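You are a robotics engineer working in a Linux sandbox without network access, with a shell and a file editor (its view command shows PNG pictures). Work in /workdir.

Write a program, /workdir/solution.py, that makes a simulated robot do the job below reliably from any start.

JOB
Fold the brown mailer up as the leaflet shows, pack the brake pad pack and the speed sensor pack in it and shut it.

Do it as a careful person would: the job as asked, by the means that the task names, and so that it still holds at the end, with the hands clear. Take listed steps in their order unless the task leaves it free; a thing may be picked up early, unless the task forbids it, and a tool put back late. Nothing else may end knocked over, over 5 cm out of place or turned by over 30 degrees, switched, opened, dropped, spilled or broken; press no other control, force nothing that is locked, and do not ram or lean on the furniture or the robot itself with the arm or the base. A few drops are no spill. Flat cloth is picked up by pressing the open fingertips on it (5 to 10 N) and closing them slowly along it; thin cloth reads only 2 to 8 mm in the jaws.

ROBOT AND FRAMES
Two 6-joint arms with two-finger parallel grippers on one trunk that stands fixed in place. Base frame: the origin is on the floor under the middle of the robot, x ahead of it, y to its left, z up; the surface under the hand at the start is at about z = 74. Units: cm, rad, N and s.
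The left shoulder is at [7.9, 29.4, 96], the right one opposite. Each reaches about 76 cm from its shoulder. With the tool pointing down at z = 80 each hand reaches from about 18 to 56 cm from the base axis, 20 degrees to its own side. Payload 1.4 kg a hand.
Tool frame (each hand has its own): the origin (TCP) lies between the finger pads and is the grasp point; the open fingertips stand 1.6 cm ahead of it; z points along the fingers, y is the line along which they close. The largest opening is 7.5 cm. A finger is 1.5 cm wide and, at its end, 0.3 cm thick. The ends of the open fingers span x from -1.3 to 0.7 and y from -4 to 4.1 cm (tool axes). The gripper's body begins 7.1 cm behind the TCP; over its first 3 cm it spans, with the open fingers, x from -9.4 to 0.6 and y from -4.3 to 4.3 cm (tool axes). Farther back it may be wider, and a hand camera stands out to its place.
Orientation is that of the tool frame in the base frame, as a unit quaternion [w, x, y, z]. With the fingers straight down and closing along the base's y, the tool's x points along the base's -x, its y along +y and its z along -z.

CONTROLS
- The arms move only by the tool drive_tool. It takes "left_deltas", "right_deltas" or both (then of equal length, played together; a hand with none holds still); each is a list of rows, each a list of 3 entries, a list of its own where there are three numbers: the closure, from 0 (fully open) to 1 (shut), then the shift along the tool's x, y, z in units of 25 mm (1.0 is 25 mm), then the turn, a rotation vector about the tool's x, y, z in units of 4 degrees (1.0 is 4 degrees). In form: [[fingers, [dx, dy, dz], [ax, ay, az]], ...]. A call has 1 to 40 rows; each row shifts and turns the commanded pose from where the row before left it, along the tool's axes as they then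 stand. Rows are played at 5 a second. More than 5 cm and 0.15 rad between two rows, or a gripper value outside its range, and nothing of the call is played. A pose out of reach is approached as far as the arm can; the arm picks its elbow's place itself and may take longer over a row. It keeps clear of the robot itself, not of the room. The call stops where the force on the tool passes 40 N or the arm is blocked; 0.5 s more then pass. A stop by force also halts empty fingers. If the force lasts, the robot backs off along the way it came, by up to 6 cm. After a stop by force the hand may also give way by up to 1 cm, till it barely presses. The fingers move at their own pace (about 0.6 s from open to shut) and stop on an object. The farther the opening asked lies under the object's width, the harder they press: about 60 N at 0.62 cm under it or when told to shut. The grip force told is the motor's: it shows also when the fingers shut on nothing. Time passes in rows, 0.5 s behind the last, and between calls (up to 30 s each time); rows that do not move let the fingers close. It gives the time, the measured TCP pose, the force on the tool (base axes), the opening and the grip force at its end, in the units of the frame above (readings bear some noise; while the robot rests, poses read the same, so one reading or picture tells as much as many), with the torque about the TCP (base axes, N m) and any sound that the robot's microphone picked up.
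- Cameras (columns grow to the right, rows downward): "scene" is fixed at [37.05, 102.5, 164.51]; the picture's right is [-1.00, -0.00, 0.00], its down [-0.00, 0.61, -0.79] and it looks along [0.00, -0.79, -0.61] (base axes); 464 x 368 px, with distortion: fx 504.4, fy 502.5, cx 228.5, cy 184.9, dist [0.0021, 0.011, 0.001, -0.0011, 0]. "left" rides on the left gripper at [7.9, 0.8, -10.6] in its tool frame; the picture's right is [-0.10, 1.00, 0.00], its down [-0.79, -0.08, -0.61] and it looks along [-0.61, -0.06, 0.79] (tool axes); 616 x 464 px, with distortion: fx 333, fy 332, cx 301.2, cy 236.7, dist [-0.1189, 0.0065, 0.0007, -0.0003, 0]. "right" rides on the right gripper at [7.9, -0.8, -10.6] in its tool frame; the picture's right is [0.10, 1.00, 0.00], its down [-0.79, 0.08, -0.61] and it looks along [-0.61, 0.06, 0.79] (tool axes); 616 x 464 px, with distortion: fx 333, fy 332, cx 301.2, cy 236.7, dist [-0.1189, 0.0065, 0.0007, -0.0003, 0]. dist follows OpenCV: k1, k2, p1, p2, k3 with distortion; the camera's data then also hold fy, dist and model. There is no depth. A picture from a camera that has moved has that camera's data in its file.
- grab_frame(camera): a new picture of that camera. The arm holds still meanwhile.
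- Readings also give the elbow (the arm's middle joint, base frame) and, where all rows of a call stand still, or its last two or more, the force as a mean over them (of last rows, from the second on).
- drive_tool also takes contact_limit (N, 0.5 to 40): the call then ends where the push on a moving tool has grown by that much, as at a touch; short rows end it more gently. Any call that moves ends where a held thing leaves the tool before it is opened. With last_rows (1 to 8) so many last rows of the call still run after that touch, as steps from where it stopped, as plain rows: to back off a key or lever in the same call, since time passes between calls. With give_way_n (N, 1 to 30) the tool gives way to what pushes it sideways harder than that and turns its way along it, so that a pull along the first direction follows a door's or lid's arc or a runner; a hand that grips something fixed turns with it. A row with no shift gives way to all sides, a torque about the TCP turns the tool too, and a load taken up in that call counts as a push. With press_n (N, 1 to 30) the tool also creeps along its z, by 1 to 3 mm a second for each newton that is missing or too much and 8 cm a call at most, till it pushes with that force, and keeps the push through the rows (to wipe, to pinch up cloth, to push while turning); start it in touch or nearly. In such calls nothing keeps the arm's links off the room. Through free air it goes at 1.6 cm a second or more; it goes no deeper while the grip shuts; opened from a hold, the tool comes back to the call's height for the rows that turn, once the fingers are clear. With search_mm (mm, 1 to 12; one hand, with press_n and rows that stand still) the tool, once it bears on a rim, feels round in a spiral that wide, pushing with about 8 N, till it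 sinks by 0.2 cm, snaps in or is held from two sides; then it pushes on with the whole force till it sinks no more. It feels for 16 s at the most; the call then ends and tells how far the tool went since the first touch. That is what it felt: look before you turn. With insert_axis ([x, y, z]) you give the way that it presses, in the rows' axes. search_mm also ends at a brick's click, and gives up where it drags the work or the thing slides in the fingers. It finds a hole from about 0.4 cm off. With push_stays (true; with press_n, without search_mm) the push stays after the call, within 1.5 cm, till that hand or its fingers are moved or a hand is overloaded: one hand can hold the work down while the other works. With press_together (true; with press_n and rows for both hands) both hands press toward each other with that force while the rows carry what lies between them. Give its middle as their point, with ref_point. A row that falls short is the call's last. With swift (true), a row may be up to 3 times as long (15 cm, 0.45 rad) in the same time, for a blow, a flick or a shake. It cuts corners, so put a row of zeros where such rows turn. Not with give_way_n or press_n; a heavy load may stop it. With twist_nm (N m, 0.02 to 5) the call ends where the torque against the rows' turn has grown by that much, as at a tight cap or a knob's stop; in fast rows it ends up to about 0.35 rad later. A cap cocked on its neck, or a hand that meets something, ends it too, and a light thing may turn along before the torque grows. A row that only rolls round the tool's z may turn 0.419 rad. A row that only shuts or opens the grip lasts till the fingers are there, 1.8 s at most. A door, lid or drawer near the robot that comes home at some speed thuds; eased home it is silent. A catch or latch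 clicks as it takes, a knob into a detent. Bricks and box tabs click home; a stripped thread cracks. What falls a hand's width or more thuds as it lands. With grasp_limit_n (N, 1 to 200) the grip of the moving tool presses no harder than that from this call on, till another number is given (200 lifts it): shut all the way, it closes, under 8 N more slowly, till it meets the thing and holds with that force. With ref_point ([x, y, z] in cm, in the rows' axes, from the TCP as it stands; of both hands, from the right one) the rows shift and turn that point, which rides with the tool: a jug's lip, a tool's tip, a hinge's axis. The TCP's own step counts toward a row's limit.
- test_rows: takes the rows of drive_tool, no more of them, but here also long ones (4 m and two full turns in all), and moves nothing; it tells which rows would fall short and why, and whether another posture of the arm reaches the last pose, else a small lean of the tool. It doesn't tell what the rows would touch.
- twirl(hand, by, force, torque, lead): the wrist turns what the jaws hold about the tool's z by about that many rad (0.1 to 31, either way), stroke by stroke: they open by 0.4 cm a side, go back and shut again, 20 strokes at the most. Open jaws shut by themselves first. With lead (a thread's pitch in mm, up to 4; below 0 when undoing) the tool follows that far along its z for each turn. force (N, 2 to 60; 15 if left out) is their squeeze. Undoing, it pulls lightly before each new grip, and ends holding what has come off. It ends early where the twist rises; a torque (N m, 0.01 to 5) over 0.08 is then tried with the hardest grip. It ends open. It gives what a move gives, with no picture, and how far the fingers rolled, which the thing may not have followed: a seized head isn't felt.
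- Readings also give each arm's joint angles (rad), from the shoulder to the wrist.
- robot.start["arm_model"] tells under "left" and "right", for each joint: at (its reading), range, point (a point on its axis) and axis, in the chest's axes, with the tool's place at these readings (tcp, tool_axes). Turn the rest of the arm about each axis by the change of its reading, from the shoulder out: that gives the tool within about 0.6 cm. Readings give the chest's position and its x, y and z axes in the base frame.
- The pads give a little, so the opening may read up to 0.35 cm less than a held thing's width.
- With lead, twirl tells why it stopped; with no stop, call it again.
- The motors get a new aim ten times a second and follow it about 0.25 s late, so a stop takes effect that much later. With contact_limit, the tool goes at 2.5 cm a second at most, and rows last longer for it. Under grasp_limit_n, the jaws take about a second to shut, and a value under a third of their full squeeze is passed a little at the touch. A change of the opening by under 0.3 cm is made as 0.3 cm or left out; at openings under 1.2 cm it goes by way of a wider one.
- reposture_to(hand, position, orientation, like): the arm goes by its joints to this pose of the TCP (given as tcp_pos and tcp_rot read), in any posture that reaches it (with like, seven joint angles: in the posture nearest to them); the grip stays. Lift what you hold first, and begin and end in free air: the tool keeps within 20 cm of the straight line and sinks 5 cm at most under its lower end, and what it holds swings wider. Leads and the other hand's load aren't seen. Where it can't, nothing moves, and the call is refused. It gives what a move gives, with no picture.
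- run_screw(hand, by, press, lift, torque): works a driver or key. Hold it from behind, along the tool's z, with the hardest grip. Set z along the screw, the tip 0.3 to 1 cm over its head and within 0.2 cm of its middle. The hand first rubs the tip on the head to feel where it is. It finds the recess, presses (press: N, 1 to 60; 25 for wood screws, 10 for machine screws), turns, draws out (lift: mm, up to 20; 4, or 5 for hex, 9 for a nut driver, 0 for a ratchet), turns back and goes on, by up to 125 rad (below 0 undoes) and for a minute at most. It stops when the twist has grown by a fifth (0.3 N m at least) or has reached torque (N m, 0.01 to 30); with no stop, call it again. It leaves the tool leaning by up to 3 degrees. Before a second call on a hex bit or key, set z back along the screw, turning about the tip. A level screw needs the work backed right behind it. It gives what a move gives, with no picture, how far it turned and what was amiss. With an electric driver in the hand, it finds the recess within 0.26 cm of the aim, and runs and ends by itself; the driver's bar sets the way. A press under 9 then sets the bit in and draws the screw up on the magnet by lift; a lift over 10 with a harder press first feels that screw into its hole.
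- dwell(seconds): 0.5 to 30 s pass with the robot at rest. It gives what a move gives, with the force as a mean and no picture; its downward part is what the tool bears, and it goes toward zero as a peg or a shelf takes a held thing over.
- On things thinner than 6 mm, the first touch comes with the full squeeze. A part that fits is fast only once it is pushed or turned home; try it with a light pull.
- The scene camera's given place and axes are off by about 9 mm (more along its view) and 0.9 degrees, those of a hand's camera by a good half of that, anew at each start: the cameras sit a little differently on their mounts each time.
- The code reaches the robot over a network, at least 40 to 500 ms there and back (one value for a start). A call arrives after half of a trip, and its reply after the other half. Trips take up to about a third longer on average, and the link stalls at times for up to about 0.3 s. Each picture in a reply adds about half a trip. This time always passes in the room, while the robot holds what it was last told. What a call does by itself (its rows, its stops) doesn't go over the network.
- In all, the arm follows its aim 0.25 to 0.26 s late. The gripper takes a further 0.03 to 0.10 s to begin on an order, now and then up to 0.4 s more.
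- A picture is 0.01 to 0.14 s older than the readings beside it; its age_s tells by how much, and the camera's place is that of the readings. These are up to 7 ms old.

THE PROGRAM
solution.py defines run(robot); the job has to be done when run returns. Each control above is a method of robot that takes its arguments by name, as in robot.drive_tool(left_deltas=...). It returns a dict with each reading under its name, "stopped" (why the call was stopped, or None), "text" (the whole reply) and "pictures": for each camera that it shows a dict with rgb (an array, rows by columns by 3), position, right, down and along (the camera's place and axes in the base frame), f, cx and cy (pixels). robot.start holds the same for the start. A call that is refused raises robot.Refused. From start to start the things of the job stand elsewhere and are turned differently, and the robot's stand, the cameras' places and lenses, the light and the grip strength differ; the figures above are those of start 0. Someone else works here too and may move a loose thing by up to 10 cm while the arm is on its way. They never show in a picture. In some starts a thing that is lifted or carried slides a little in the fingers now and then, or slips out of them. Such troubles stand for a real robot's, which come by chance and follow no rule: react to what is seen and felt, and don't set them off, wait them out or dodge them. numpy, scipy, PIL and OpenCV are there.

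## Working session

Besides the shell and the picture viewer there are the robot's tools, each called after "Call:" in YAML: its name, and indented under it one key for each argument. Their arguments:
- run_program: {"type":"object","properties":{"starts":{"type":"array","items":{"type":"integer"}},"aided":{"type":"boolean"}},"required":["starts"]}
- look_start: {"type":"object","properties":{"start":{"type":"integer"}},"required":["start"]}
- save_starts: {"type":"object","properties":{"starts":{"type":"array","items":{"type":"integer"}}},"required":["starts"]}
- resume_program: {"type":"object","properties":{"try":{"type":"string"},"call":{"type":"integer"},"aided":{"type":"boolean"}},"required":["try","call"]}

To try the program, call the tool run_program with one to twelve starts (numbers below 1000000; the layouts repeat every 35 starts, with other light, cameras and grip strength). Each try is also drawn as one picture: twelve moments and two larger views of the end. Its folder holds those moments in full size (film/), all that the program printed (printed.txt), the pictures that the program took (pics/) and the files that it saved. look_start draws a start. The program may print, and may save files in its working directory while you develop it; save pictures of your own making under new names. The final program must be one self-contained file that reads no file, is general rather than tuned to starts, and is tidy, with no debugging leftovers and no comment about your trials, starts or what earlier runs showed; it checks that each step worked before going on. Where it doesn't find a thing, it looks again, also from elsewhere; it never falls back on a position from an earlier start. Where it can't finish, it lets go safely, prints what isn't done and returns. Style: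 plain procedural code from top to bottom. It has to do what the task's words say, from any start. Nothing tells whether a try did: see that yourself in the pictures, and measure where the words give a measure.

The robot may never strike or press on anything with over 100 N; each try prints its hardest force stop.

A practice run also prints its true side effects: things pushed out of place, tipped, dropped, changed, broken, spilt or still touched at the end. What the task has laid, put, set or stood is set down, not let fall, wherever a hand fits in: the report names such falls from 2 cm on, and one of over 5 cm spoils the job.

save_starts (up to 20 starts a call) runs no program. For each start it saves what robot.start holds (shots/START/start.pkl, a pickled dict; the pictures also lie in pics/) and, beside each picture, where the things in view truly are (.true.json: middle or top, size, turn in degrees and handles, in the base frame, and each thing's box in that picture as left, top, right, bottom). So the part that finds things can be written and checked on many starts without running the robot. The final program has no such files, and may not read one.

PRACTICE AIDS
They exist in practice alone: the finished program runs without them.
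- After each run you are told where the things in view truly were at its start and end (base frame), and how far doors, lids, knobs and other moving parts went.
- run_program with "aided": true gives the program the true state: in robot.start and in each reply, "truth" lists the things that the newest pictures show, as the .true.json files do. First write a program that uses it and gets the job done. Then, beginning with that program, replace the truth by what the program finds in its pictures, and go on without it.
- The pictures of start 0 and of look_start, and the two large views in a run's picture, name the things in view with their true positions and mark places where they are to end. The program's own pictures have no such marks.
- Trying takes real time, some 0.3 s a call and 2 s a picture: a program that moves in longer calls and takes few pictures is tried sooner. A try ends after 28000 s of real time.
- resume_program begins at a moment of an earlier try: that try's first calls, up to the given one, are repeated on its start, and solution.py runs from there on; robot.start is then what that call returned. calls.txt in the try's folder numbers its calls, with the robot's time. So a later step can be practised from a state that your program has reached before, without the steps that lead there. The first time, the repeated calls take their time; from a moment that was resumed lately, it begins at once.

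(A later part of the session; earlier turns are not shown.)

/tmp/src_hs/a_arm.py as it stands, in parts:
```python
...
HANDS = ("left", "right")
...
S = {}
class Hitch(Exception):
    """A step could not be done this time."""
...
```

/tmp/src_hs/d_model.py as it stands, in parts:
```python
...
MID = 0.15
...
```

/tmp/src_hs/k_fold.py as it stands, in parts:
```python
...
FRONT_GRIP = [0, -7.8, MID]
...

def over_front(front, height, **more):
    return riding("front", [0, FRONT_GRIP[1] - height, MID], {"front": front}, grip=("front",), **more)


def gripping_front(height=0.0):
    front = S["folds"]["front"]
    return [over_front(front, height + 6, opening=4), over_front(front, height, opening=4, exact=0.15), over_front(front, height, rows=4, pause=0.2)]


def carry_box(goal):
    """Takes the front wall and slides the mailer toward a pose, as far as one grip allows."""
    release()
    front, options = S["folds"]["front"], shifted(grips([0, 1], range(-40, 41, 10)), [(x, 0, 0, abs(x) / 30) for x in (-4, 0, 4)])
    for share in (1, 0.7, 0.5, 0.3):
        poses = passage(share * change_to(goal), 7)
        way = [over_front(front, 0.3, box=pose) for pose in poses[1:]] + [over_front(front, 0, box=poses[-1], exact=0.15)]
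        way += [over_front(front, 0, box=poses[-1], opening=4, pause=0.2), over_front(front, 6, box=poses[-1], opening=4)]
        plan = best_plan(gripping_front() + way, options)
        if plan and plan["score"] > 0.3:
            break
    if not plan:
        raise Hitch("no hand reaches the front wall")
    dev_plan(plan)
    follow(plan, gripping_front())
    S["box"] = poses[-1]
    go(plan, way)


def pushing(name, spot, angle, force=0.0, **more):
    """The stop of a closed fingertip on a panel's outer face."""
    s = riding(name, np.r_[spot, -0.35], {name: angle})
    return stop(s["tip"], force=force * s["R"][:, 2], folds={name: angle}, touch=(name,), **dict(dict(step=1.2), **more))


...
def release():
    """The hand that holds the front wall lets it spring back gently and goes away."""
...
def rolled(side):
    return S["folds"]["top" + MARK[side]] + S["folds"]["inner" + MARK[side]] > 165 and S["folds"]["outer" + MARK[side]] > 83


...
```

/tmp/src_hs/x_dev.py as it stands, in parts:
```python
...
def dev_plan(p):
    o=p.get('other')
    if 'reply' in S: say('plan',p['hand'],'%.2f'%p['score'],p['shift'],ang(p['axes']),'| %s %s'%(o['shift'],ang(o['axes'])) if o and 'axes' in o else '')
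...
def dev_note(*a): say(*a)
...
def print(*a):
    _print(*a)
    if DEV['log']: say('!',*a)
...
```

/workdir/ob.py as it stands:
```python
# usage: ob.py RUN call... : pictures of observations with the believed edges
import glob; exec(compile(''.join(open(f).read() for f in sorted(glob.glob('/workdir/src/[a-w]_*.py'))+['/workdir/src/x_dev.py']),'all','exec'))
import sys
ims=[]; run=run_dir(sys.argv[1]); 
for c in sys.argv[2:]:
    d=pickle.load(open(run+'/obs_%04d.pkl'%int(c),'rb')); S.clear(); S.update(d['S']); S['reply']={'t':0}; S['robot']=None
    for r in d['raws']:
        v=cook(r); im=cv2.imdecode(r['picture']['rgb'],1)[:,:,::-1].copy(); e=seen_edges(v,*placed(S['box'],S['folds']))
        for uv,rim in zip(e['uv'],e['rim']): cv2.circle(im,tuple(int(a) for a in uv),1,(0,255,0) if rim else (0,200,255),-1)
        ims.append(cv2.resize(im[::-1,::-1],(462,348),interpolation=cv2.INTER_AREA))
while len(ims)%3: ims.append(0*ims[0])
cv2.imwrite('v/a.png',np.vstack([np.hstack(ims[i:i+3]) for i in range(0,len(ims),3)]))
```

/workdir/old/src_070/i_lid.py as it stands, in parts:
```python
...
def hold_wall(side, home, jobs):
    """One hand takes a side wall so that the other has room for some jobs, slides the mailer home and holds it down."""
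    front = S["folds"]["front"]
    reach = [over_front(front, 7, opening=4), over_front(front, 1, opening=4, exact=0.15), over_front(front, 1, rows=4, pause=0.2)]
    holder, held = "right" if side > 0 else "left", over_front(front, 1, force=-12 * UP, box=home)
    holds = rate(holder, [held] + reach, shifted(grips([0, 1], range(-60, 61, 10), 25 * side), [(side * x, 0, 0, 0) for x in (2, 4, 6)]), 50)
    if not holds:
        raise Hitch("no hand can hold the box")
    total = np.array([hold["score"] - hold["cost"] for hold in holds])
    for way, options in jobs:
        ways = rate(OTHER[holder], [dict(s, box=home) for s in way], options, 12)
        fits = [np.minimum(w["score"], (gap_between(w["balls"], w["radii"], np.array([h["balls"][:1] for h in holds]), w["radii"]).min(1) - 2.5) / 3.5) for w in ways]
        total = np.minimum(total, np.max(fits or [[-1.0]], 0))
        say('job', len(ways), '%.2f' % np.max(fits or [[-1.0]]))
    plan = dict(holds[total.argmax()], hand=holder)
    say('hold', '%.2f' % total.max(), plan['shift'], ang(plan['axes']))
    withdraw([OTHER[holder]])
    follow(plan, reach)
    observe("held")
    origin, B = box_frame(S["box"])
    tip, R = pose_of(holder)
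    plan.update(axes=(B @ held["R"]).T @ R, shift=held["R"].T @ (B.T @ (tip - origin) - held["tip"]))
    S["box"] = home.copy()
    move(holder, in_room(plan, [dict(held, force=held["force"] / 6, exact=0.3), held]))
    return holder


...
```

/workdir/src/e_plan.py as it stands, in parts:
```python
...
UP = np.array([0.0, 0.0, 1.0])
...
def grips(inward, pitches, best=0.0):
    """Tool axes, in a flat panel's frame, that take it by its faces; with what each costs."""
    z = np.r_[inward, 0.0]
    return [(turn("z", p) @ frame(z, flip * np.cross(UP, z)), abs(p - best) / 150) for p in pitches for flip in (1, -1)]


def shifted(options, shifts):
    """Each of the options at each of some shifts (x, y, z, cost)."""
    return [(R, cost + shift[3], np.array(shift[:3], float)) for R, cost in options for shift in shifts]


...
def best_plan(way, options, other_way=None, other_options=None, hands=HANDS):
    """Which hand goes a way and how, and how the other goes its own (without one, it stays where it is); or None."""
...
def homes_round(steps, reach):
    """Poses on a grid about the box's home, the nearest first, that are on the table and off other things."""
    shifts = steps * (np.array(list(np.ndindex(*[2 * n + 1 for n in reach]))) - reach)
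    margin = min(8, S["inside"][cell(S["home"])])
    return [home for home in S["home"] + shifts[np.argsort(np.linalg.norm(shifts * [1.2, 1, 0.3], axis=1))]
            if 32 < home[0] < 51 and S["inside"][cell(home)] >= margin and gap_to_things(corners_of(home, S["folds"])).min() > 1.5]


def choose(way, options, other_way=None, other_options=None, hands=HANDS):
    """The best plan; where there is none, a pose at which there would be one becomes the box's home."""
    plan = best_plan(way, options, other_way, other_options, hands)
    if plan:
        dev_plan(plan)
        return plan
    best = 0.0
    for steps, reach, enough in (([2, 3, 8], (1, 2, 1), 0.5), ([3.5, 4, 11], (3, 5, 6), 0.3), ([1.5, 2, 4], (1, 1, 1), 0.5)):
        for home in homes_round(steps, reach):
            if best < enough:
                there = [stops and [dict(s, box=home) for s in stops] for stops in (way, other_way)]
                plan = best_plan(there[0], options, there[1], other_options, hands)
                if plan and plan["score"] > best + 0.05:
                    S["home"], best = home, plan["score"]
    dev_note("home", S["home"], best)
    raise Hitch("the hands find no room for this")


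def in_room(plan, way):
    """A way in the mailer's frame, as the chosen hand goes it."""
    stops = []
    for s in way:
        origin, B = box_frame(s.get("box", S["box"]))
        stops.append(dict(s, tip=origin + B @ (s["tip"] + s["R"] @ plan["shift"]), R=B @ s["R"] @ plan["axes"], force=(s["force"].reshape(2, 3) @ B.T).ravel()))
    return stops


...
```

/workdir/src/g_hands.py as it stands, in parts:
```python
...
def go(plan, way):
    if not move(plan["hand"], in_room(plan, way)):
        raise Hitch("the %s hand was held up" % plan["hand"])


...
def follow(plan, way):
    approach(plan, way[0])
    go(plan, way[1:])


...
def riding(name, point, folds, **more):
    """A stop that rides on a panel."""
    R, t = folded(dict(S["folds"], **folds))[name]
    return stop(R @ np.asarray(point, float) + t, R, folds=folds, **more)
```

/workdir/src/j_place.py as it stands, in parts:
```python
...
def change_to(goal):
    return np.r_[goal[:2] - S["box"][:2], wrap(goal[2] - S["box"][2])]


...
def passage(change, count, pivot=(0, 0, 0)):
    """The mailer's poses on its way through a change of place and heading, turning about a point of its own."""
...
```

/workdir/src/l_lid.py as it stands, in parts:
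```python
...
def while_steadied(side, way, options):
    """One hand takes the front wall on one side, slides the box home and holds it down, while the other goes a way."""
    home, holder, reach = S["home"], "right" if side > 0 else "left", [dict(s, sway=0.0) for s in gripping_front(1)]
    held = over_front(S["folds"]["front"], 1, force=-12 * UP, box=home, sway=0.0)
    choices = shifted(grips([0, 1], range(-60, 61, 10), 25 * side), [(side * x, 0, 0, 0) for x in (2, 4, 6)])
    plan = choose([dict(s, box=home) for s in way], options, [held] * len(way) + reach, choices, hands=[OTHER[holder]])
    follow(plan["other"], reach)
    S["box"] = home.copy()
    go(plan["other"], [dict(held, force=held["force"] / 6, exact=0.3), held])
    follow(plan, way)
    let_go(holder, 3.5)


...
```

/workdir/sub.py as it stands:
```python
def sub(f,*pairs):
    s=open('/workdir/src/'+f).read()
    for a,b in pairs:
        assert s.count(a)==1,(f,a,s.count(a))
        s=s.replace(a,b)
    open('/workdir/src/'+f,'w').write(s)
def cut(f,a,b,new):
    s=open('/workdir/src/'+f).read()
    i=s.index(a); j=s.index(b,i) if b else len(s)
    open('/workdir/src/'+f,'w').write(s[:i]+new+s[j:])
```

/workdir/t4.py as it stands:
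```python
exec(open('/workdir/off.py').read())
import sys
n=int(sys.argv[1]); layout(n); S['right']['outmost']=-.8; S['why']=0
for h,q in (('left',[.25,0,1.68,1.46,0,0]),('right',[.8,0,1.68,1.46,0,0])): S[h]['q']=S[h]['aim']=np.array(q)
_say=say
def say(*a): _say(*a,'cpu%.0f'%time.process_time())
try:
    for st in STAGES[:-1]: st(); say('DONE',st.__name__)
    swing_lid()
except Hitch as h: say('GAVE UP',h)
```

```bash
cd /workdir && cat > t.py <<'E'
exec(open('/workdir/sub.py').read())
cut('e_plan.py','def choose(way','def in_room(','''def choose(way, options, other_way=None, other_options=None, hands=HANDS):
    """The best plan; where there is none, or at first a poor one, a pose with a better one becomes the box's home."""
    plan, kept = best_plan(way, options, other_way, other_options, hands), S["home"]
    best = plan["score"] + 0.1 if plan else 0.0
    if not plan or plan["score"] < 0.2 and S["attempt"] < 2:
        for steps, reach, enough in (([2, 3, 8], (1, 2, 1), 0.5), ([3.5, 4, 11], (3, 5, 6), 0.3), ([1.5, 2, 4], (1, 1, 1), 0.6)):
            for home in homes_round(steps, reach):
                there = [stops and [dict(s, box=home) for s in stops] for stops in (way, other_way)]
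                other = best < enough and best_plan(there[0], options, there[1], other_options, hands)
                if other and other["score"] > best + 0.05:
                    S["home"], best = home, other["score"]
        dev_note("home", S["home"], best)
    if not plan or S["home"] is not kept:
        raise Hitch("the hands need more room for this")
    dev_plan(plan)
    return plan


''')
cut('k_fold.py','def over_front(','def pushing(','''def over_front(front, height, **more):
    return riding("front", [0, FRONT_GRIP[1] - height, MID], {"front": front}, grip=("front",), sway=0.0, **more)


def gripping_front(height=0.0):
    front = S["folds"]["front"]
    return [over_front(front, height + 6, opening=4), over_front(front, height, opening=4, exact=0.15), over_front(front, height, rows=4, pause=0.2)]


def carry_box(goal):
    """Takes the front wall and slides the mailer toward a pose, as far as one grip allows."""
    release()
    front, high = S["folds"]["front"], 1.0 * rolled(-1)
    options = shifted(grips([0, 1], range(-60, 61, 10)), [(x, 0, 0, abs(x) / 30) for x in (-4, 0, 4)])
    plans = []
    for share in (1, 0.7, 0.5, 0.3):
        poses = passage(share * change_to(goal), 7)
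        way = [over_front(front, high + 0.3, box=pose) for pose in poses[1:]] + [over_front(front, high, box=poses[-1], exact=0.15)]
        way += [over_front(front, high, box=poses[-1], opening=4, pause=0.2), over_front(front, high + 6, box=poses[-1], opening=4)]
        plan = best_plan(gripping_front(high) + way, options)
        plans += [(min(plan["score"], 0.3) + share / 5, plan, way)] if plan else []
    if not plans:
        raise Hitch("no hand reaches the front wall")
    _, plan, way = max(plans, key=lambda entry: entry[0])
    dev_plan(plan)
    follow(plan, gripping_front(high))
    S["box"] = way[-1]["box"]
    go(plan, way)


''')
sub('l_lid.py',('[dict(s, sway=0.0) for s in gripping_front(1)]','gripping_front(1)'),('force=-12 * UP, box=home, sway=0.0)','force=-12 * UP, box=home)'))
E
python3 t.py; (timeout 550 python3 t4.py 13 > v/t13.txt 2>&1 & timeout 550 python3 t4.py 33 > v/t33.txt 2>&1; wait); sed -n '/DONE fold_ears/,$p' v/t13.txt | cut -c1-100 | uniq; echo; sed -n '/DONE fold_ears/,$p' v/t33.txt | cut -c1-100 | uniq; sh mk.sh exp_full.py
```

```text
t400 DONE fold_ears cpu264
t400 plan left 0.87 [0. 0. 0.] tilt20 az90 | [6. 0. 0.] tilt90 az110 cpu264
t430 home [  44.   20. -112.] 0.5681315990401319 cpu268
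raise a side wall: the hands need more room for this
t430 plan left 1.00 [0. 0. 0.] tilt90 az90  cpu268
t449 plan right 0.57 [0. 0. 0.] tilt10 az90 | [-6.  0.  0.] tilt90 az80 cpu268
t495 home [  40.5   25.  -100. ] 0.6494376629807939 cpu273
lock a side wall: the hands need more room for this
t495 plan left 1.00 [0. 0. 0.] tilt90 az90  cpu274
t514 plan right 0.65 [0.  0.5 0. ] tilt45 az90 | [0. 0. 0.] tilt90 az-35 cpu274
t566 home [ 40.5  19.  -92. ] 0.6322735545929101 cpu276
lock a side wall: the hands need more room for this
t566 plan left 1.00 [0. 0. 0.] tilt90 az90  cpu277
t586 plan left 0.63 [0. 0. 0.] tilt40 az90 | [0.  0.5 0. ] tilt40 az90 cpu277
t631 DONE fold_sides cpu277
t631 plan left 1.00 [ 0. -1.  0.] tilt0 az0  cpu277
t649 carried brake [10. 69. 74.] cpu277
t653 plan left 0.67 [ 0. -1.  0.] tilt30 az90  cpu277
t669 slid [0. 0. 0.] {'miss': 9} cpu277
t676 carried brake [41.1 21.9 74.3] cpu277
t681 plan left 0.89 [ 0. -1.  0.] tilt30 az90  cpu278
t696 slid [0. 0. 0.] {'miss': 9} cpu278
t703 carried speed [40.9 16.  74.3] cpu278
t708 DONE pack_both cpu278
t708 plan left 0.41 [0. 0. 0.] tilt90 az-50 | [4. 0. 0.] tilt90 az130 cpu278
t742 plan left 1.00 [-4.  0.  0.] tilt0 az0  cpu278
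t766 home [ 38.5  16.  -84. ] 0.7050394775799793 cpu280
fold a wing: the hands need more room for this
t766 plan left 1.00 [4. 0. 0.] tilt90 az90  cpu281
t766 travel left 79 -0.22 cpu281
t780 travel left 79 -0.48 cpu282
t786 plan left 0.71 [0. 0. 0.] tilt90 az-40 | [4. 0. 0.] tilt90 az110 cpu282
t822 home [  38.5   26.  -128. ] 0.6464889565782262 cpu287
fold a wing: the hands need more room for this
t822 plan right 0.42 [4. 0. 0.] tilt90 az140  cpu287
t842 plan right 0.65 [ 0.  -1.2  0. ] tilt90 az-170 | [-2.  0.  0.] tilt90 az90 cpu287
t886 DONE fold_lid cpu287
t886 plan left 0.42 [0. 0. 0.] tilt0 az0  cpu288

t462 DONE fold_ears cpu276
t462 plan left 0.96 [0. 0. 0.] tilt0 az0 | [6. 0. 0.] tilt90 az110 cpu276
t493 home [  42.5   22.  -109. ] 0.7492395946818413 cpu279
raise a side wall: the hands need more room for this
t493 plan left 1.00 [0. 0. 0.] tilt90 az90  cpu279
t511 plan right 0.75 [0. 0. 0.] tilt10 az90 | [-6.  0.  0.] tilt90 az80 cpu279
t558 home [  41.   25. -101.] 0.5836384909493584 cpu284
lock a side wall: the hands need more room for this
t558 plan left 1.00 [0. 0. 0.] tilt90 az90  cpu285
t571 plan right 0.58 [0.  0.5 0. ] tilt45 az90 | [0. 0. 0.] tilt90 az-40 cpu285
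t623 home [ 41.  25. -93.] 1.0 cpu286
lock a side wall: the hands need more room for this
t623 plan left 1.00 [0. 0. 0.] tilt90 az90  cpu286
t644 plan left 1.00 [0.  0.5 0. ] tilt40 az90 | [0.  0.5 0. ] tilt40 az90 cpu287
t690 DONE fold_sides cpu287
t690 plan left 0.67 [ 0. -1.  0.] tilt30 az90  cpu287
t706 slid [0. 0. 0.] {'miss': 9} cpu287
t713 carried brake [41.7 27.9 74.3] cpu287
t717 plan left 0.89 [ 0. -1.  0.] tilt30 az90  cpu287
t733 slid [0. 0. 0.] {'miss': 9} cpu287
t740 carried speed [41.3 22.  74.3] cpu287
t745 DONE pack_both cpu287
t745 home [ 41.  22. -81.] 1.0 cpu289
crease the tuck: the hands need more room for this
t745 plan left 1.00 [0. 0. 0.] tilt90 az90  cpu290
t759 plan left 1.00 [-4.  0.  0.] tilt90 az-50 | [4. 0. 0.] tilt90 az130 cpu290
t792 plan left 1.00 [-4.  0.  0.] tilt0 az0  cpu290
t815 home [ 41.  22. -73.] 0.9517552966990794 cpu291
fold a wing: the hands need more room for this
t815 plan left 1.00 [0. 0. 0.] tilt90 az100  cpu291
t836 plan left 0.95 [0. 0. 0.] tilt90 az-35 | [4. 0. 0.] tilt90 az130 cpu292
t873 home [  37.5   30.  -121. ] 0.8286034280526386 cpu297
fold a wing: the hands need more room for this
t873 plan right 0.57 [4. 0. 0.] tilt90 az130  cpu298
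t895 plan right 0.82 [ 0.  -1.2  0. ] tilt90 az-170 | [-2.  0.  0.] tilt90 az90 cpu298
t938 DONE fold_lid cpu298
t938 plan left 0.42 [0. 0. 0.] tilt0 az0  cpu298
```

Call:
run_program:
  starts: [13,26,33]
  aided: true

```text
start 13: the program ran to its end; ended at 315 s after 147 calls; force stops 0; side effects: none; picture: runs/147_start13/film.png
truly, at the start (base frame, cm): brown mailer middle [27.2, 40.3, 74.1], turned -170.0 degrees; brake pad pack middle [1.4, 56.0, 74.8], turned -91.0 degrees; brown mailer inside top [27.3, 39.9, 74.3], turned -170.0 degrees; speed sensor pack middle [40.5, 9.7, 74.8], turned -143.0 degrees; brown mailer back wall middle [28.7, 31.8, 74.1], turned to -0.0 degrees (shut 90.0, open 0.0); brown mailer tuck flap middle [31.6, 15.7, 74.1], turned to -0.0 degrees (shut 90.0, open 0.0); brown mailer left back ear middle [40.0, 34.0, 74.1], turned to 0.0 degrees (shut 90.0, open 0.0); brown mailer left outer wall middle [39.3, 42.4, 74.1], turned to -0.0 degrees (shut 90.0, open 0.0); brown mailer left wall top middle [42.5, 43.0, 74.1], turned to 0.0 degrees (shut 90.0, open 0.0); brown mailer front wall middle [25.8, 48.7, 74.1], turned to 0.0 degrees (shut 90.0, open 0.0); brown mailer lid middle [30.2, 23.6, 74.1], turned to -0.0 degrees (shut 90.0, open 0.0); brown mailer left front ear middle [37.1, 50.5, 74.1], turned to -0.0 degrees (shut 90.0, open 0.0); brown mailer left lid wing middle [40.4, 25.3, 74.1], turned to 0.0 degrees (shut 90.0, open 0.0); brown mailer left inner wall middle [45.6, 43.5, 74.1], turned to 0.0 degrees (shut 90.0, open 0.0); brown mailer right back ear middle [17.4, 30.0, 74.1], turned to 0.0 degrees (shut 90.0, open 0.0); brown mailer right outer wall middle [15.2, 38.1, 74.1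], turned to -0.0 degrees (shut 90.0, open 0.0)
truly, at the end (base frame, cm): brown mailer middle [37.6, 14.9, 78.7], turned 173.0 degrees; brake pad pack middle [1.4, 56.0, 74.8], turned -91.0 degrees; brown mailer inside top [37.6, 14.5, 78.5], turned 173.0 degrees; speed sensor pack middle [21.1, 62.7, 74.8], turned -115.0 degrees; brown mailer front wall middle [38.2, 20.0, 85.5], turned to 1.1 degrees (shut 90.0, open 0.0); brown mailer right front ear middle [26.8, 21.2, 85.4], turned to 0.2 degrees (shut 90.0, open 0.0); brown mailer left front ear middle [49.6, 18.6, 85.4], turned to 0.1 degrees (shut 90.0, open 0.0); leaflet middle [47.2, 61.8, 87.3], turned -40.0 degrees; brown mailer right outer wall middle [25.4, 16.3, 78.7], turned to -0.3 degrees (shut 90.0, open 0.0); brown mailer right wall top middle [22.2, 16.7, 78.7], turned to 0.0 degrees (shut 90.0, open 0.0); brown mailer tuck flap middle [35.0, -7.8, 74.2], turned to 0.0 degrees (shut 90.0, open 0.0); brown mailer right lid wing middle [25.6, 1.3, 74.2], turned to 0.5 degrees (shut 90.0, open 0.0); brown mailer left outer wall middle [49.8, 13.5, 78.7], turned to -0.1 degrees (shut 90.0, open 0.0); brown mailer right inner wall middle [19.1, 17.0, 78.7], turned to 0.0 degrees (shut 90.0, open 0.0); brown mailer left wall top middle [53.0, 13.1, 78.7], turned to -0.0 degrees (shut 90.0, open 0.0); brown mailer lid middle [35.9, 0.2, 74.2], turned to 0.5 degrees (shut 90.0, open 0.0)
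truly, parts that move: brown mailer back wall turns from 90 (shut) to 0 (open) degrees: -0 at the start, -0 to 97.2 on the way, 51.7 at the end; brown mailer tuck flap turns from 90 (shut) to 0 (open) degrees: -0 at the start, -0 to -0 on the way, 0 at the end; brown mailer left back ear turns from 90 (shut) to 0 (open) degrees: 0 at the start, 0 to 0.2 on the way, 0.2 at the end; brown mailer left outer wall turns from 90 (shut) to 0 (open) degrees: -0 at the start, -0.1 to 1.6 on the way, -0.1 at the end; brown mailer left wall top turns from 90 (shut) to 0 (open) degrees: 0 at the start, 0 to 0 on the way, -0 at the end; brown mailer front wall turns from 90 (shut) to 0 (open) degrees: 0 at the start, -12 to 16.5 on the way, 1.1 at the end; brown mailer lid turns from 90 (shut) to 0 (open) degrees: -0 at the start, -0 to 1 on the way, 0.5 at the end; brown mailer left front ear turns from 90 (shut) to 0 (open) degrees: -0 at the start, -0 to 0.1 on the way, 0.1 at the end
raise the front and back walls: the right arm was stopped on its way
raise the front and back walls: the right arm was stopped on its way
GAVE UP the right arm was stopped on its way

start 26: the program ran to its end; ended at 1956 s after 928 calls; force stops 1, the hardest at 40 N; side effects: none; picture: runs/147_start26/film.png
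truly, at the start (base frame, cm): brown mailer middle [29.2, 34.9, 74.1], turned 25.0 degrees; brake pad pack middle [0.6, 47.2, 74.8], turned 32.0 degrees; brown mailer inside top [29.0, 35.3, 74.3], turned 25.0 degrees; speed sensor pack middle [57.5, 17.6, 74.8], turned 101.0 degrees; brown mailer back wall middle [25.5, 42.6, 74.1], turned to -0.0 degrees (shut 90.0, open 0.0); brown mailer right back ear middle [35.9, 47.4, 74.1], turned to 0.0 degrees (shut 90.0, open 0.0); brown mailer right outer wall middle [40.2, 40.2, 74.1], turned to -0.0 degrees (shut 90.0, open 0.0); brown mailer right wall top middle [43.2, 41.5, 74.1], turned to 0.0 degrees (shut 90.0, open 0.0); brown mailer right lid wing middle [31.2, 54.7, 74.1], turned to 0.0 degrees (shut 90.0, open 0.0); brown mailer lid middle [21.9, 50.2, 74.1], turned to -0.0 degrees (shut 90.0, open 0.0); brown mailer right inner wall middle [46.0, 42.9, 74.1], turned to 0.0 degrees (shut 90.0, open 0.0); brown mailer front wall middle [32.8, 27.2, 74.1], turned to 0.0 degrees (shut 90.0, open 0.0); brown mailer right front ear middle [43.2, 32.2, 74.1], turned to -0.0 degrees (shut 90.0, open 0.0); brown mailer left front ear middle [22.4, 22.4, 74.1], turned to -0.0 degrees (shut 90.0, open 0.0); brown mailer left back ear middle [15.2, 37.6, 74.1], turned to 0.0 degrees (shut 90.0, open 0.0); brown mailer left outer wall middle [18.1, 29.6, 74.1], turned to -0.0 degrees (shut 90.0, open 0.0)
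truly, at the end (base frame, cm): brown mailer middle [37.1, 28.6, 74.1], turned -121.0 degrees; brown mailer left wall top middle [41.8, 36.3, 80.0], turned to 82.3 degrees (shut 90.0, open 0.0); brown mailer left lid wing middle [41.3, 35.5, 77.7], turned to 92.8 degrees (shut 90.0, open 0.0); brown mailer left inner wall middle [41.6, 36.0, 77.2], turned to 96.9 degrees (shut 90.0, open 0.0); brown mailer lid middle [37.1, 28.6, 79.8], turned to 90.8 degrees (shut 90.0, open 0.0); brown mailer left outer wall middle [42.0, 36.6, 77.1], turned to 89.6 degrees (shut 90.0, open 0.0); brown mailer front wall middle [32.2, 31.6, 77.0], turned to 89.5 degrees (shut 90.0, open 0.0); brown mailer back wall middle [41.9, 25.7, 77.1], turned to 90.9 degrees (shut 90.0, open 0.0); brown mailer right wall top middle [32.4, 20.9, 80.0], turned to 82.5 degrees (shut 90.0, open 0.0); brown mailer right inner wall middle [32.6, 21.2, 77.2], turned to 96.7 degrees (shut 90.0, open 0.0); brown mailer right outer wall middle [32.2, 20.6, 77.1], turned to 89.6 degrees (shut 90.0, open 0.0); leaflet middle [57.9, 57.9, 87.3], turned -52.0 degrees
truly, parts that move: brown mailer back wall turns from 90 (shut) to 0 (open) degrees: -0 at the start, -0 to 134.7 on the way, 90.9 at the end; brown mailer right back ear turns from 90 (shut) to 0 (open) degrees: 0 at the start, -0.3 to 172 on the way, 89.5 at the end; brown mailer right outer wall turns from 90 (shut) to 0 (open) degrees: -0 at the start, -1.5 to 91.1 on the way, 89.6 at the end; brown mailer right wall top turns from 90 (shut) to 0 (open) degrees: 0 at the start, -1.2 to 99 on the way, 82.5 at the end; brown mailer right lid wing turns from 90 (shut) to 0 (open) degrees: 0 at the start, 0 to 163.7 on the way, 93.3 at the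 end; brown mailer lid turns from 90 (shut) to 0 (open) degrees: -0 at the start, -3.1 to 91.5 on the way, 90.8 at the end; brown mailer right inner wall turns from 90 (shut) to 0 (open) degrees: 0 at the start, 0 to 105.9 on the way, 96.7 at the end; brown mailer front wall turns from 90 (shut) to 0 (open) degrees: 0 at the start, -10.6 to 148 on the way, 89.5 at the end
bring the box home: the left hand was held up
fold the back ear: the hands need more room for this
fold the front ear: the hands need more room for this
fold the back ear: the hands need more room for this
raise a side wall: the hands need more room for this
lock a side wall: the hands need more room for this
crease the tuck: the hands need more room for this
fold a wing: the hands need more room for this
fold a wing: the hands need more room for this
GAVE UP could not shut the lid

start 33: the program ran to its end; ended at 1758 s after 884 calls; force stops 0; side effects: none; picture: runs/147_start33/film.png
truly, at the start (base frame, cm): brown mailer middle [26.2, 26.5, 74.1], turned -27.0 degrees; brake pad pack middle [23.5, 59.7, 74.8], turned 145.0 degrees; brown mailer inside top [26.4, 26.9, 74.3], turned -27.0 degrees; speed sensor pack middle [51.4, 31.2, 74.8], turned 0.0 degrees; brown mailer back wall middle [30.1, 34.2, 74.1], turned to -0.0 degrees (shut 90.0, open 0.0); brown mailer lid middle [33.8, 41.7, 74.1], turned to -0.0 degrees (shut 90.0, open 0.0); brown mailer left back ear middle [19.7, 39.2, 74.1], turned to 0.0 degrees (shut 90.0, open 0.0); brown mailer left lid wing middle [24.7, 46.4, 74.1], turned to 0.0 degrees (shut 90.0, open 0.0); brown mailer left outer wall middle [15.2, 32.1, 74.1], turned to -0.0 degrees (shut 90.0, open 0.0); brown mailer tuck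 flap middle [37.5, 48.8, 74.1], turned to -0.0 degrees (shut 90.0, open 0.0); brown mailer right front ear middle [32.6, 13.8, 74.1], turned to -0.0 degrees (shut 90.0, open 0.0); brown mailer right lid wing middle [43.1, 37.1, 74.1], turned to 0.0 degrees (shut 90.0, open 0.0); brown mailer right back ear middle [40.2, 28.8, 74.1], turned to 0.0 degrees (shut 90.0, open 0.0); brown mailer front wall middle [22.3, 18.9, 74.1], turned to 0.0 degrees (shut 90.0, open 0.0); brown mailer right outer wall middle [37.1, 21.0, 74.1], turned to -0.0 degrees (shut 90.0, open 0.0); brown mailer right wall top middle [40.0, 19.5, 74.1], turned to 0.0 degrees (shut 90.0, open 0.0)
truly, at the end (base frame, cm): brown mailer middle [37.5, 26.8, 74.1], turned -121.0 degrees; brown mailer left wall top middle [42.2, 34.5, 80.0], turned to 81.4 degrees (shut 90.0, open 0.0); brown mailer left lid wing middle [41.7, 33.7, 77.7], turned to 94.0 degrees (shut 90.0, open 0.0); brown mailer left inner wall middle [42.0, 34.2, 77.2], turned to 97.8 degrees (shut 90.0, open 0.0); brown mailer left outer wall middle [42.4, 34.8, 77.1], turned to 89.6 degrees (shut 90.0, open 0.0); brown mailer lid middle [37.5, 26.8, 79.8], turned to 90.7 degrees (shut 90.0, open 0.0); brown mailer front wall middle [32.6, 29.8, 77.0], turned to 89.5 degrees (shut 90.0, open 0.0); brown mailer back wall middle [42.3, 23.9, 77.1], turned to 90.9 degrees (shut 90.0, open 0.0); brown mailer right wall top middle [32.8, 19.1, 80.0], turned to 81.7 degrees (shut 90.0, open 0.0); brown mailer right inner wall middle [33.0, 19.4, 77.2], turned to 97.5 degrees (shut 90.0, open 0.0); leaflet middle [51.6, 61.9, 87.3], turned -52.0 degrees; brown mailer right outer wall middle [32.6, 18.8, 77.1], turned to 89.6 degrees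 (shut 90.0, open 0.0)
truly, parts that move: brown mailer back wall turns from 90 (shut) to 0 (open) degrees: -0 at the start, -0.1 to 135.2 on the way, 90.9 at the end; brown mailer lid turns from 90 (shut) to 0 (open) degrees: -0 at the start, -3.3 to 91.5 on the way, 90.7 at the end; brown mailer left back ear turns from 90 (shut) to 0 (open) degrees: 0 at the start, 0 to 150.7 on the way, 89.5 at the end; brown mailer left lid wing turns from 90 (shut) to 0 (open) degrees: 0 at the start, 0 to 164.7 on the way, 94 at the end; brown mailer left outer wall turns from 90 (shut) to 0 (open) degrees: -0 at the start, -1.1 to 90.5 on the way, 89.6 at the end; brown mailer tuck flap turns from 90 (shut) to 0 (open) degrees: -0 at the start, -0 to 146.7 on the way, 88.8 at the end; brown mailer right front ear turns from 90 (shut) to 0 (open) degrees: -0 at the start, -23.1 to 170 on the way, 89.5 at the end; brown mailer right lid wing turns from 90 (shut) to 0 (open) degrees: 0 at the start, 0 to 163.3 on the way, 92.5 at the end
fold the back ear: the hands need more room for this
fold the front ear: the hands need more room for this
fold the back ear: the hands need more room for this
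raise a side wall: the hands need more room for this
lock a side wall: the hands need more room for this
crease the tuck: the hands need more room for this
fold a wing: the hands need more room for this
GAVE UP could not shut the lid
```

```bash
cd /workdir; cut -c1-190 runs/147_start13/log.txt | tail -32; echo; grep -E "STOP|  at |travel|miss|LOST|!|home" runs/147_start26/log.txt | grep -v "left the tool" | cut -c1-170 | head -60
```

```text
t43  pack speed (array([40.9,  9.6, 73.9]), 37, np.float64(1.7), np.float64(0.14)) ([40.5, 9.7, 74.8], -143.0)
t67  pack speed (array([22.1, 63. , 73.9]), 64, np.float64(1.7), np.float64(0.14)) ([21.1, 62.7, 74.8], -115.0)
t72  obs45 lr 0.87  [  27.6   40.  -170.9] err[ 0.4 -0.3 -0.9]  
t72 MARK set the speed sensor pack aside call 45
t72 plan left 1.00 [-5. -8.  0.] tilt0 az0 | [-4. 24.  0.] tilt15 az-150
t78  obs48 lr 0.88  [  27.6   40.1 -171. ] err[ 0.4 -0.2 -1. ]  
t82  obs51 lr 0.92  [  27.1   39.5 -171.4] err[-0.1 -0.8 -1.4]  
t110  obs62 lr 0.92  [  38.2   23.1 -186.5] err[ 0.  -1.  -1.3]  
t110 MARK turn the blank call 62
t177  obs84 lllllrrrrr 0.94  [  37.9   23.  -186.5] err[-0.3 -1.1 -1.3]  
t177 DONE lay_out 
t177 MARK lay_out call 84
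t177 plan left 0.81 [0. 0. 0.] tilt90 az110 | [3.  9.2 0. ] tilt28 az-90
t182 STOP row 15 (right hand): the arm was blocked 
t182   at right [33.  12.2 78.2] [ 3.6 11.3  4.2] q [ 0.9  0.8  1.6  0.3  0.3 -1.5] F [ 1.8  3.4 -0.4] want [0. 0. 0.] asured one
t185 ! raise the front and back walls: the right arm was stopped on its way
t185  obs88 lr 0.93  [  38.2   23.1 -186.9] err[-0.  -1.  -1.6] front=0/0 back=1/-0 base=0/0 
t185 MARK raise the front and back walls call 88
t185 plan left 0.81 [0. 0. 0.] tilt90 az110 | [3.  9.2 0. ] tilt28 az-90
t191  obs91 lr 0.92  [  37.9   23.  -186.7] err[-0.3 -1.2 -1.5]  
t202  obs95 l 0.90  [  38.2   23.3 -186.6] err[-0.3 -1.1 -1.3]  
t227  obs113 l 0.85  [  38.4   23.1 -187. ] err[-0.2 -1.2 -1.5] back=20/20 base=20/20 
t242 travel right 79 -0.13
t247 STOP  [' far as the arm can: row 19 (row 19: joint 4 at its end (1 is at the shoulder); short by 0.9 cm and 0.035 rad)']
t247   at right [ 15.4 -17.  113.7] [17.9 42.6 39.7] q [ 0.9 -0.5  1.5  1.5  0.  -0.2] F [-4.   1.9 -5. ] want [0. 0. 0.] 
t251 ! raise the front and back walls: the right arm was stopped on its way
t268  obs134 lr 0.19 LOST [  38.4   23.1 -187. ] err[ 0.5  6.  -0.5] front=0/1 base=88/53 cpu3
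t302 STOP row 11 (right hand): the arm was blocked (upper arm on something outside) 
t302   at right [35.1 10.7 95. ] [ 1.8 12.7 21. ] q [ 0.8  0.7  0.9  1.1  0.2 -0.8] F [4.8 8.2 6.4] want [0. 0. 0.]  the commanded pose is now the measured one
t305 GAVE UP the right arm was stopped on its way
t305 ! GAVE UP the right arm was stopped on its way
t315   TRUE end [  37.9   17.1 -186.6] base=53 back?=53

t22  pack brake LOST ([0.6, 47.2, 74.8], 32.0)
t356 travel right 79 -0.42
t412 STOP row 19 (left hand): the force on the tool passed its limit at 40 N (the reading 
t412   at left [34.4 19.8 76.2] [ 0.2 -6.6  2.2] q [-0.3  0.2  2.7 -0.1  0.1  1.8] F [ 1.1 -0.6 -0.9] want [0. 0. 0.] adings are from after the stop); the commanded pose 
t412 ! bring the box home: the left hand was held up
t420 MARK bring the box home call 191
t475 home [  44.5   20.  -156. ] 0.3443068095615932
t475 ! fold the back ear: the hands need more room for this
t534 MARK bring the box home call 244
t586 home [  46.   20. -108.] 0.6209843211413939
t586 ! fold the front ear: the hands need more room for this
t643 MARK bring the box home call 283
t704 home [ 37.5  14.  -82. ] 0.7398248400006976
t704 ! fold the back ear: the hands need more room for this
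t772 MARK bring the box home call 326
t870 home [  42.5   22.  -108. ] 0.6317894168189457
t870 ! raise a side wall: the hands need more room for this
t912 MARK bring the box home call 390
t1089 home [  40.5   22.  -100. ] 0.9327815161507929
t1089 ! lock a side wall: the hands need more room for this
t1135 MARK bring the box home call 503
t1284 slid [-0.   0.   0.1] {'at': array([41.5, 24.8, 82.8]), 'yaw': np.float64(-9.700678613180754), 'size': array([7.5, 4.8, 1.7]), 'miss': np.float64(0.0603066059277385
t1332 slid [-0.  0. -0.] {'at': array([40.9, 19. , 82.6]), 'yaw': np.float64(170.84073673518728), 'size': array([8.5, 4.5, 1.7]), 'miss': np.float64(0.05394966460708582)}
t1350 home [ 38.5  16.  -92. ] 0.7322811054706055
t1350 ! crease the tuck: the hands need more room for this
t1378 MARK bring the box home call 647
t1458 home [ 38.5  16.  -84. ] 0.7684616584317199
t1458 ! fold a wing: the hands need more room for this
t1458 travel left 79 -0.51
t1485 travel left 79 -0.57
t1498 MARK bring the box home call 702
t1564 home [  38.5   28.  -121. ] 0.8286255436914447
t1564 ! fold a wing: the hands need more room for this
t1603 MARK bring the box home call 769
t1942 ! GAVE UP could not shut the lid
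```

View /workdir/runs/147_start13/film.png

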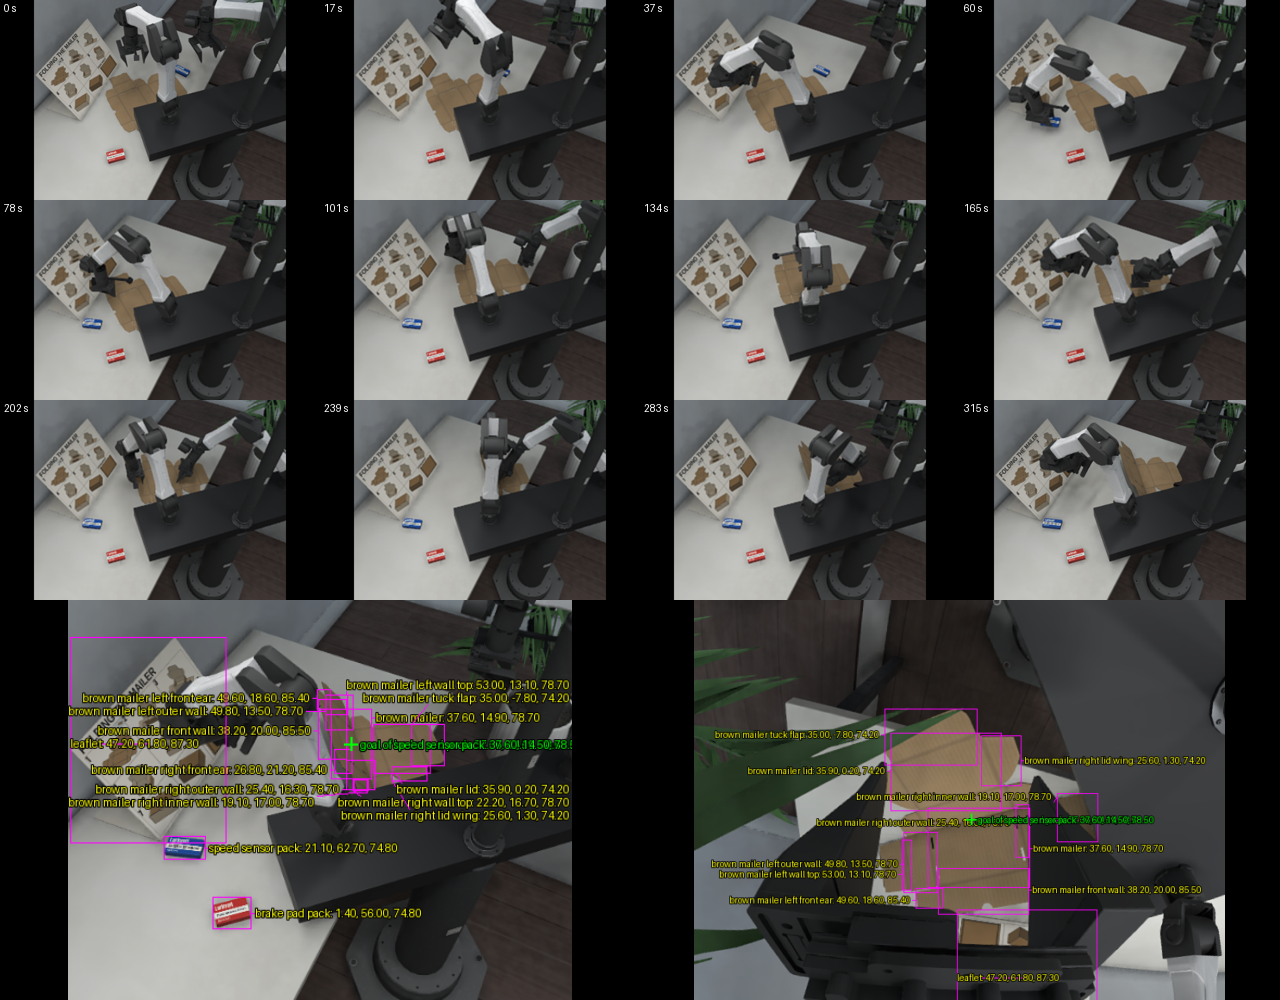

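```bash
cd /workdir && cat > t.py <<'E'
import pickle,sys,numpy as np,re
def load(run):
    out=[]
    with open('runs/%s/trace.pkl'%run,'rb') as f:
        while 1:
            try: out.append(pickle.load(f))
            except EOFError: return out
for run in ('147_start26','147_start33'):
    marks=[(float(l.split()[0][1:]),l.split('MARK')[1].split('call')[0].strip()) for l in open('runs/%s/log.txt'%run) if 'MARK' in l]
    res={}
    for d in load(run):
        q=d['right']['q']
        if q[0]<.87 and q[1]>.2:
            k=next((m for m in marks if m[0]>=d['t']),(0,'end')); res.setdefault(k,[]).append(q[:2])
    for k,v in res.items():
        v=np.array(v); print(run[-2:],k,len(v),'q0 %.2f-%.2f'%(v[:,0].min(),v[:,0].max()),'q1 %.2f-%.2f'%(v[:,1].min(),v[:,1].max()))
for d in load('147_start13'):
    if 176<d['t']<186 or 296<d['t']<304: print(d['t'],d['right']['q'].round(2),(d['right']['aim']-d['right']['q']).round(2),d['right']['F'],d['stopped'])
E
python3 t.py; sed -n 85,90p runs/147_start13/calls.txt | cut -c1-300; python3 ob.py 147_start26 $(ls runs/147_start26/obs_* | tail -1 | grep -oE "[0-9]+.pkl" | grep -oE "[1-9][0-9]+") $(ls runs/147_start26/obs_06[89]* | head -1 | grep -oE "[0-9]+.pkl" | grep -oE "[1-9][0-9]+")
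```

```text
26 (133.0, 'turn the blank') 6 q0 0.76-0.79 q1 1.06-1.17
26 (183.0, 'turn the blank') 6 q0 0.76-0.78 q1 1.13-1.28
26 (222.0, 'turn the blank') 6 q0 0.81-0.81 q1 0.95-1.11
26 (391.0, 'raise the front and back walls') 34 q0 0.76-0.79 q1 0.66-0.84
26 (475.0, 'stand the front wall up') 26 q0 0.82-0.86 q1 0.66-0.81
26 (576.0, 'fold the back ear') 1 q0 0.79-0.79 q1 0.44-0.44
26 (687.0, 'fold the front ear') 2 q0 0.80-0.85 q1 0.51-0.87
26 (970.0, 'raise a side wall') 4 q0 0.78-0.84 q1 0.54-0.75
26 (1089.0, 'lock a side wall') 1 q0 0.75-0.75 q1 0.67-0.67
26 (1603.0, 'bring the box home') 6 q0 0.83-0.84 q1 0.55-0.69
26 (1677.0, 'fold a wing') 3 q0 0.83-0.85 q1 0.64-0.75
33 (152.0, 'turn the blank') 3 q0 0.84-0.85 q1 1.09-1.11
33 (354.0, 'raise the front and back walls') 31 q0 0.76-0.80 q1 0.67-0.86
33 (435.0, 'stand the front wall up') 28 q0 0.80-0.82 q1 0.80-0.98
33 (524.0, 'fold the back ear') 1 q0 0.81-0.81 q1 0.50-0.50
33 (629.0, 'fold the front ear') 2 q0 0.76-0.81 q1 0.49-0.88
33 (740.0, 'fold the back ear') 11 q0 0.78-0.80 q1 0.69-0.86
33 (760.0, 'fold the front ear') 5 q0 0.78-0.78 q1 0.86-0.87
33 (786.0, 'raise a side wall') 11 q0 0.76-0.78 q1 0.80-0.87
33 (794.0, 'raise a side wall') 3 q0 0.76-0.78 q1 0.66-0.86
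33 (888.0, 'raise a side wall') 4 q0 0.80-0.85 q1 0.53-0.74
33 (1009.0, 'lock a side wall') 1 q0 0.76-0.76 q1 0.63-0.63
33 (1294.0, 'crease the tuck') 2 q0 0.84-0.84 q1 0.50-0.50
33 (1491.0, 'fold a wing') 2 q0 0.81-0.83 q1 0.60-0.70
176.8 [ 0.86 -0.08  1.59  1.47 -0.01 -0.01] [-0.02 -0.02 -0.01  0.01 -0.01  0.03] [-2.5  0.7 -5.1] None
181.5 [ 0.86  0.76  1.64  0.29  0.29 -1.47] [ 0.    0.06 -0.   -0.1   0.04 -0.13] [ 1.8  3.4 -0.4] stopped in row 15 (right hand): the arm was blocked; the commanded pose is now the measured one
184.7 [ 0.87 -0.09  1.54  1.49 -0.03 -0.02] [-0.01 -0.03  0.03  0.   -0.01  0.04] [0.7 1.9 1.1] None
299.6 [ 0.86 -0.06  1.57  1.48 -0.02  0.02] [ 0.   -0.03 -0.    0.01 -0.01  0.01] [ 1.1 -0.3 -1.4] None
302.4 [ 0.85  0.74  0.89  1.09  0.22 -0.81] [-0.02  0.16 -0.08 -0.15  0.09 -0.24] [4.8 8.2 6.4] stopped in row 11 (right hand): the arm was blocked (upper arm on something outside); the commanded pose is now the measured one
85 181.5 s drive_tool
86 184.7 s drive_tool
87 184.7 s grab_frame
88 184.8 s grab_frame
89 191.1 s drive_tool
90 191.1 s grab_frame
```

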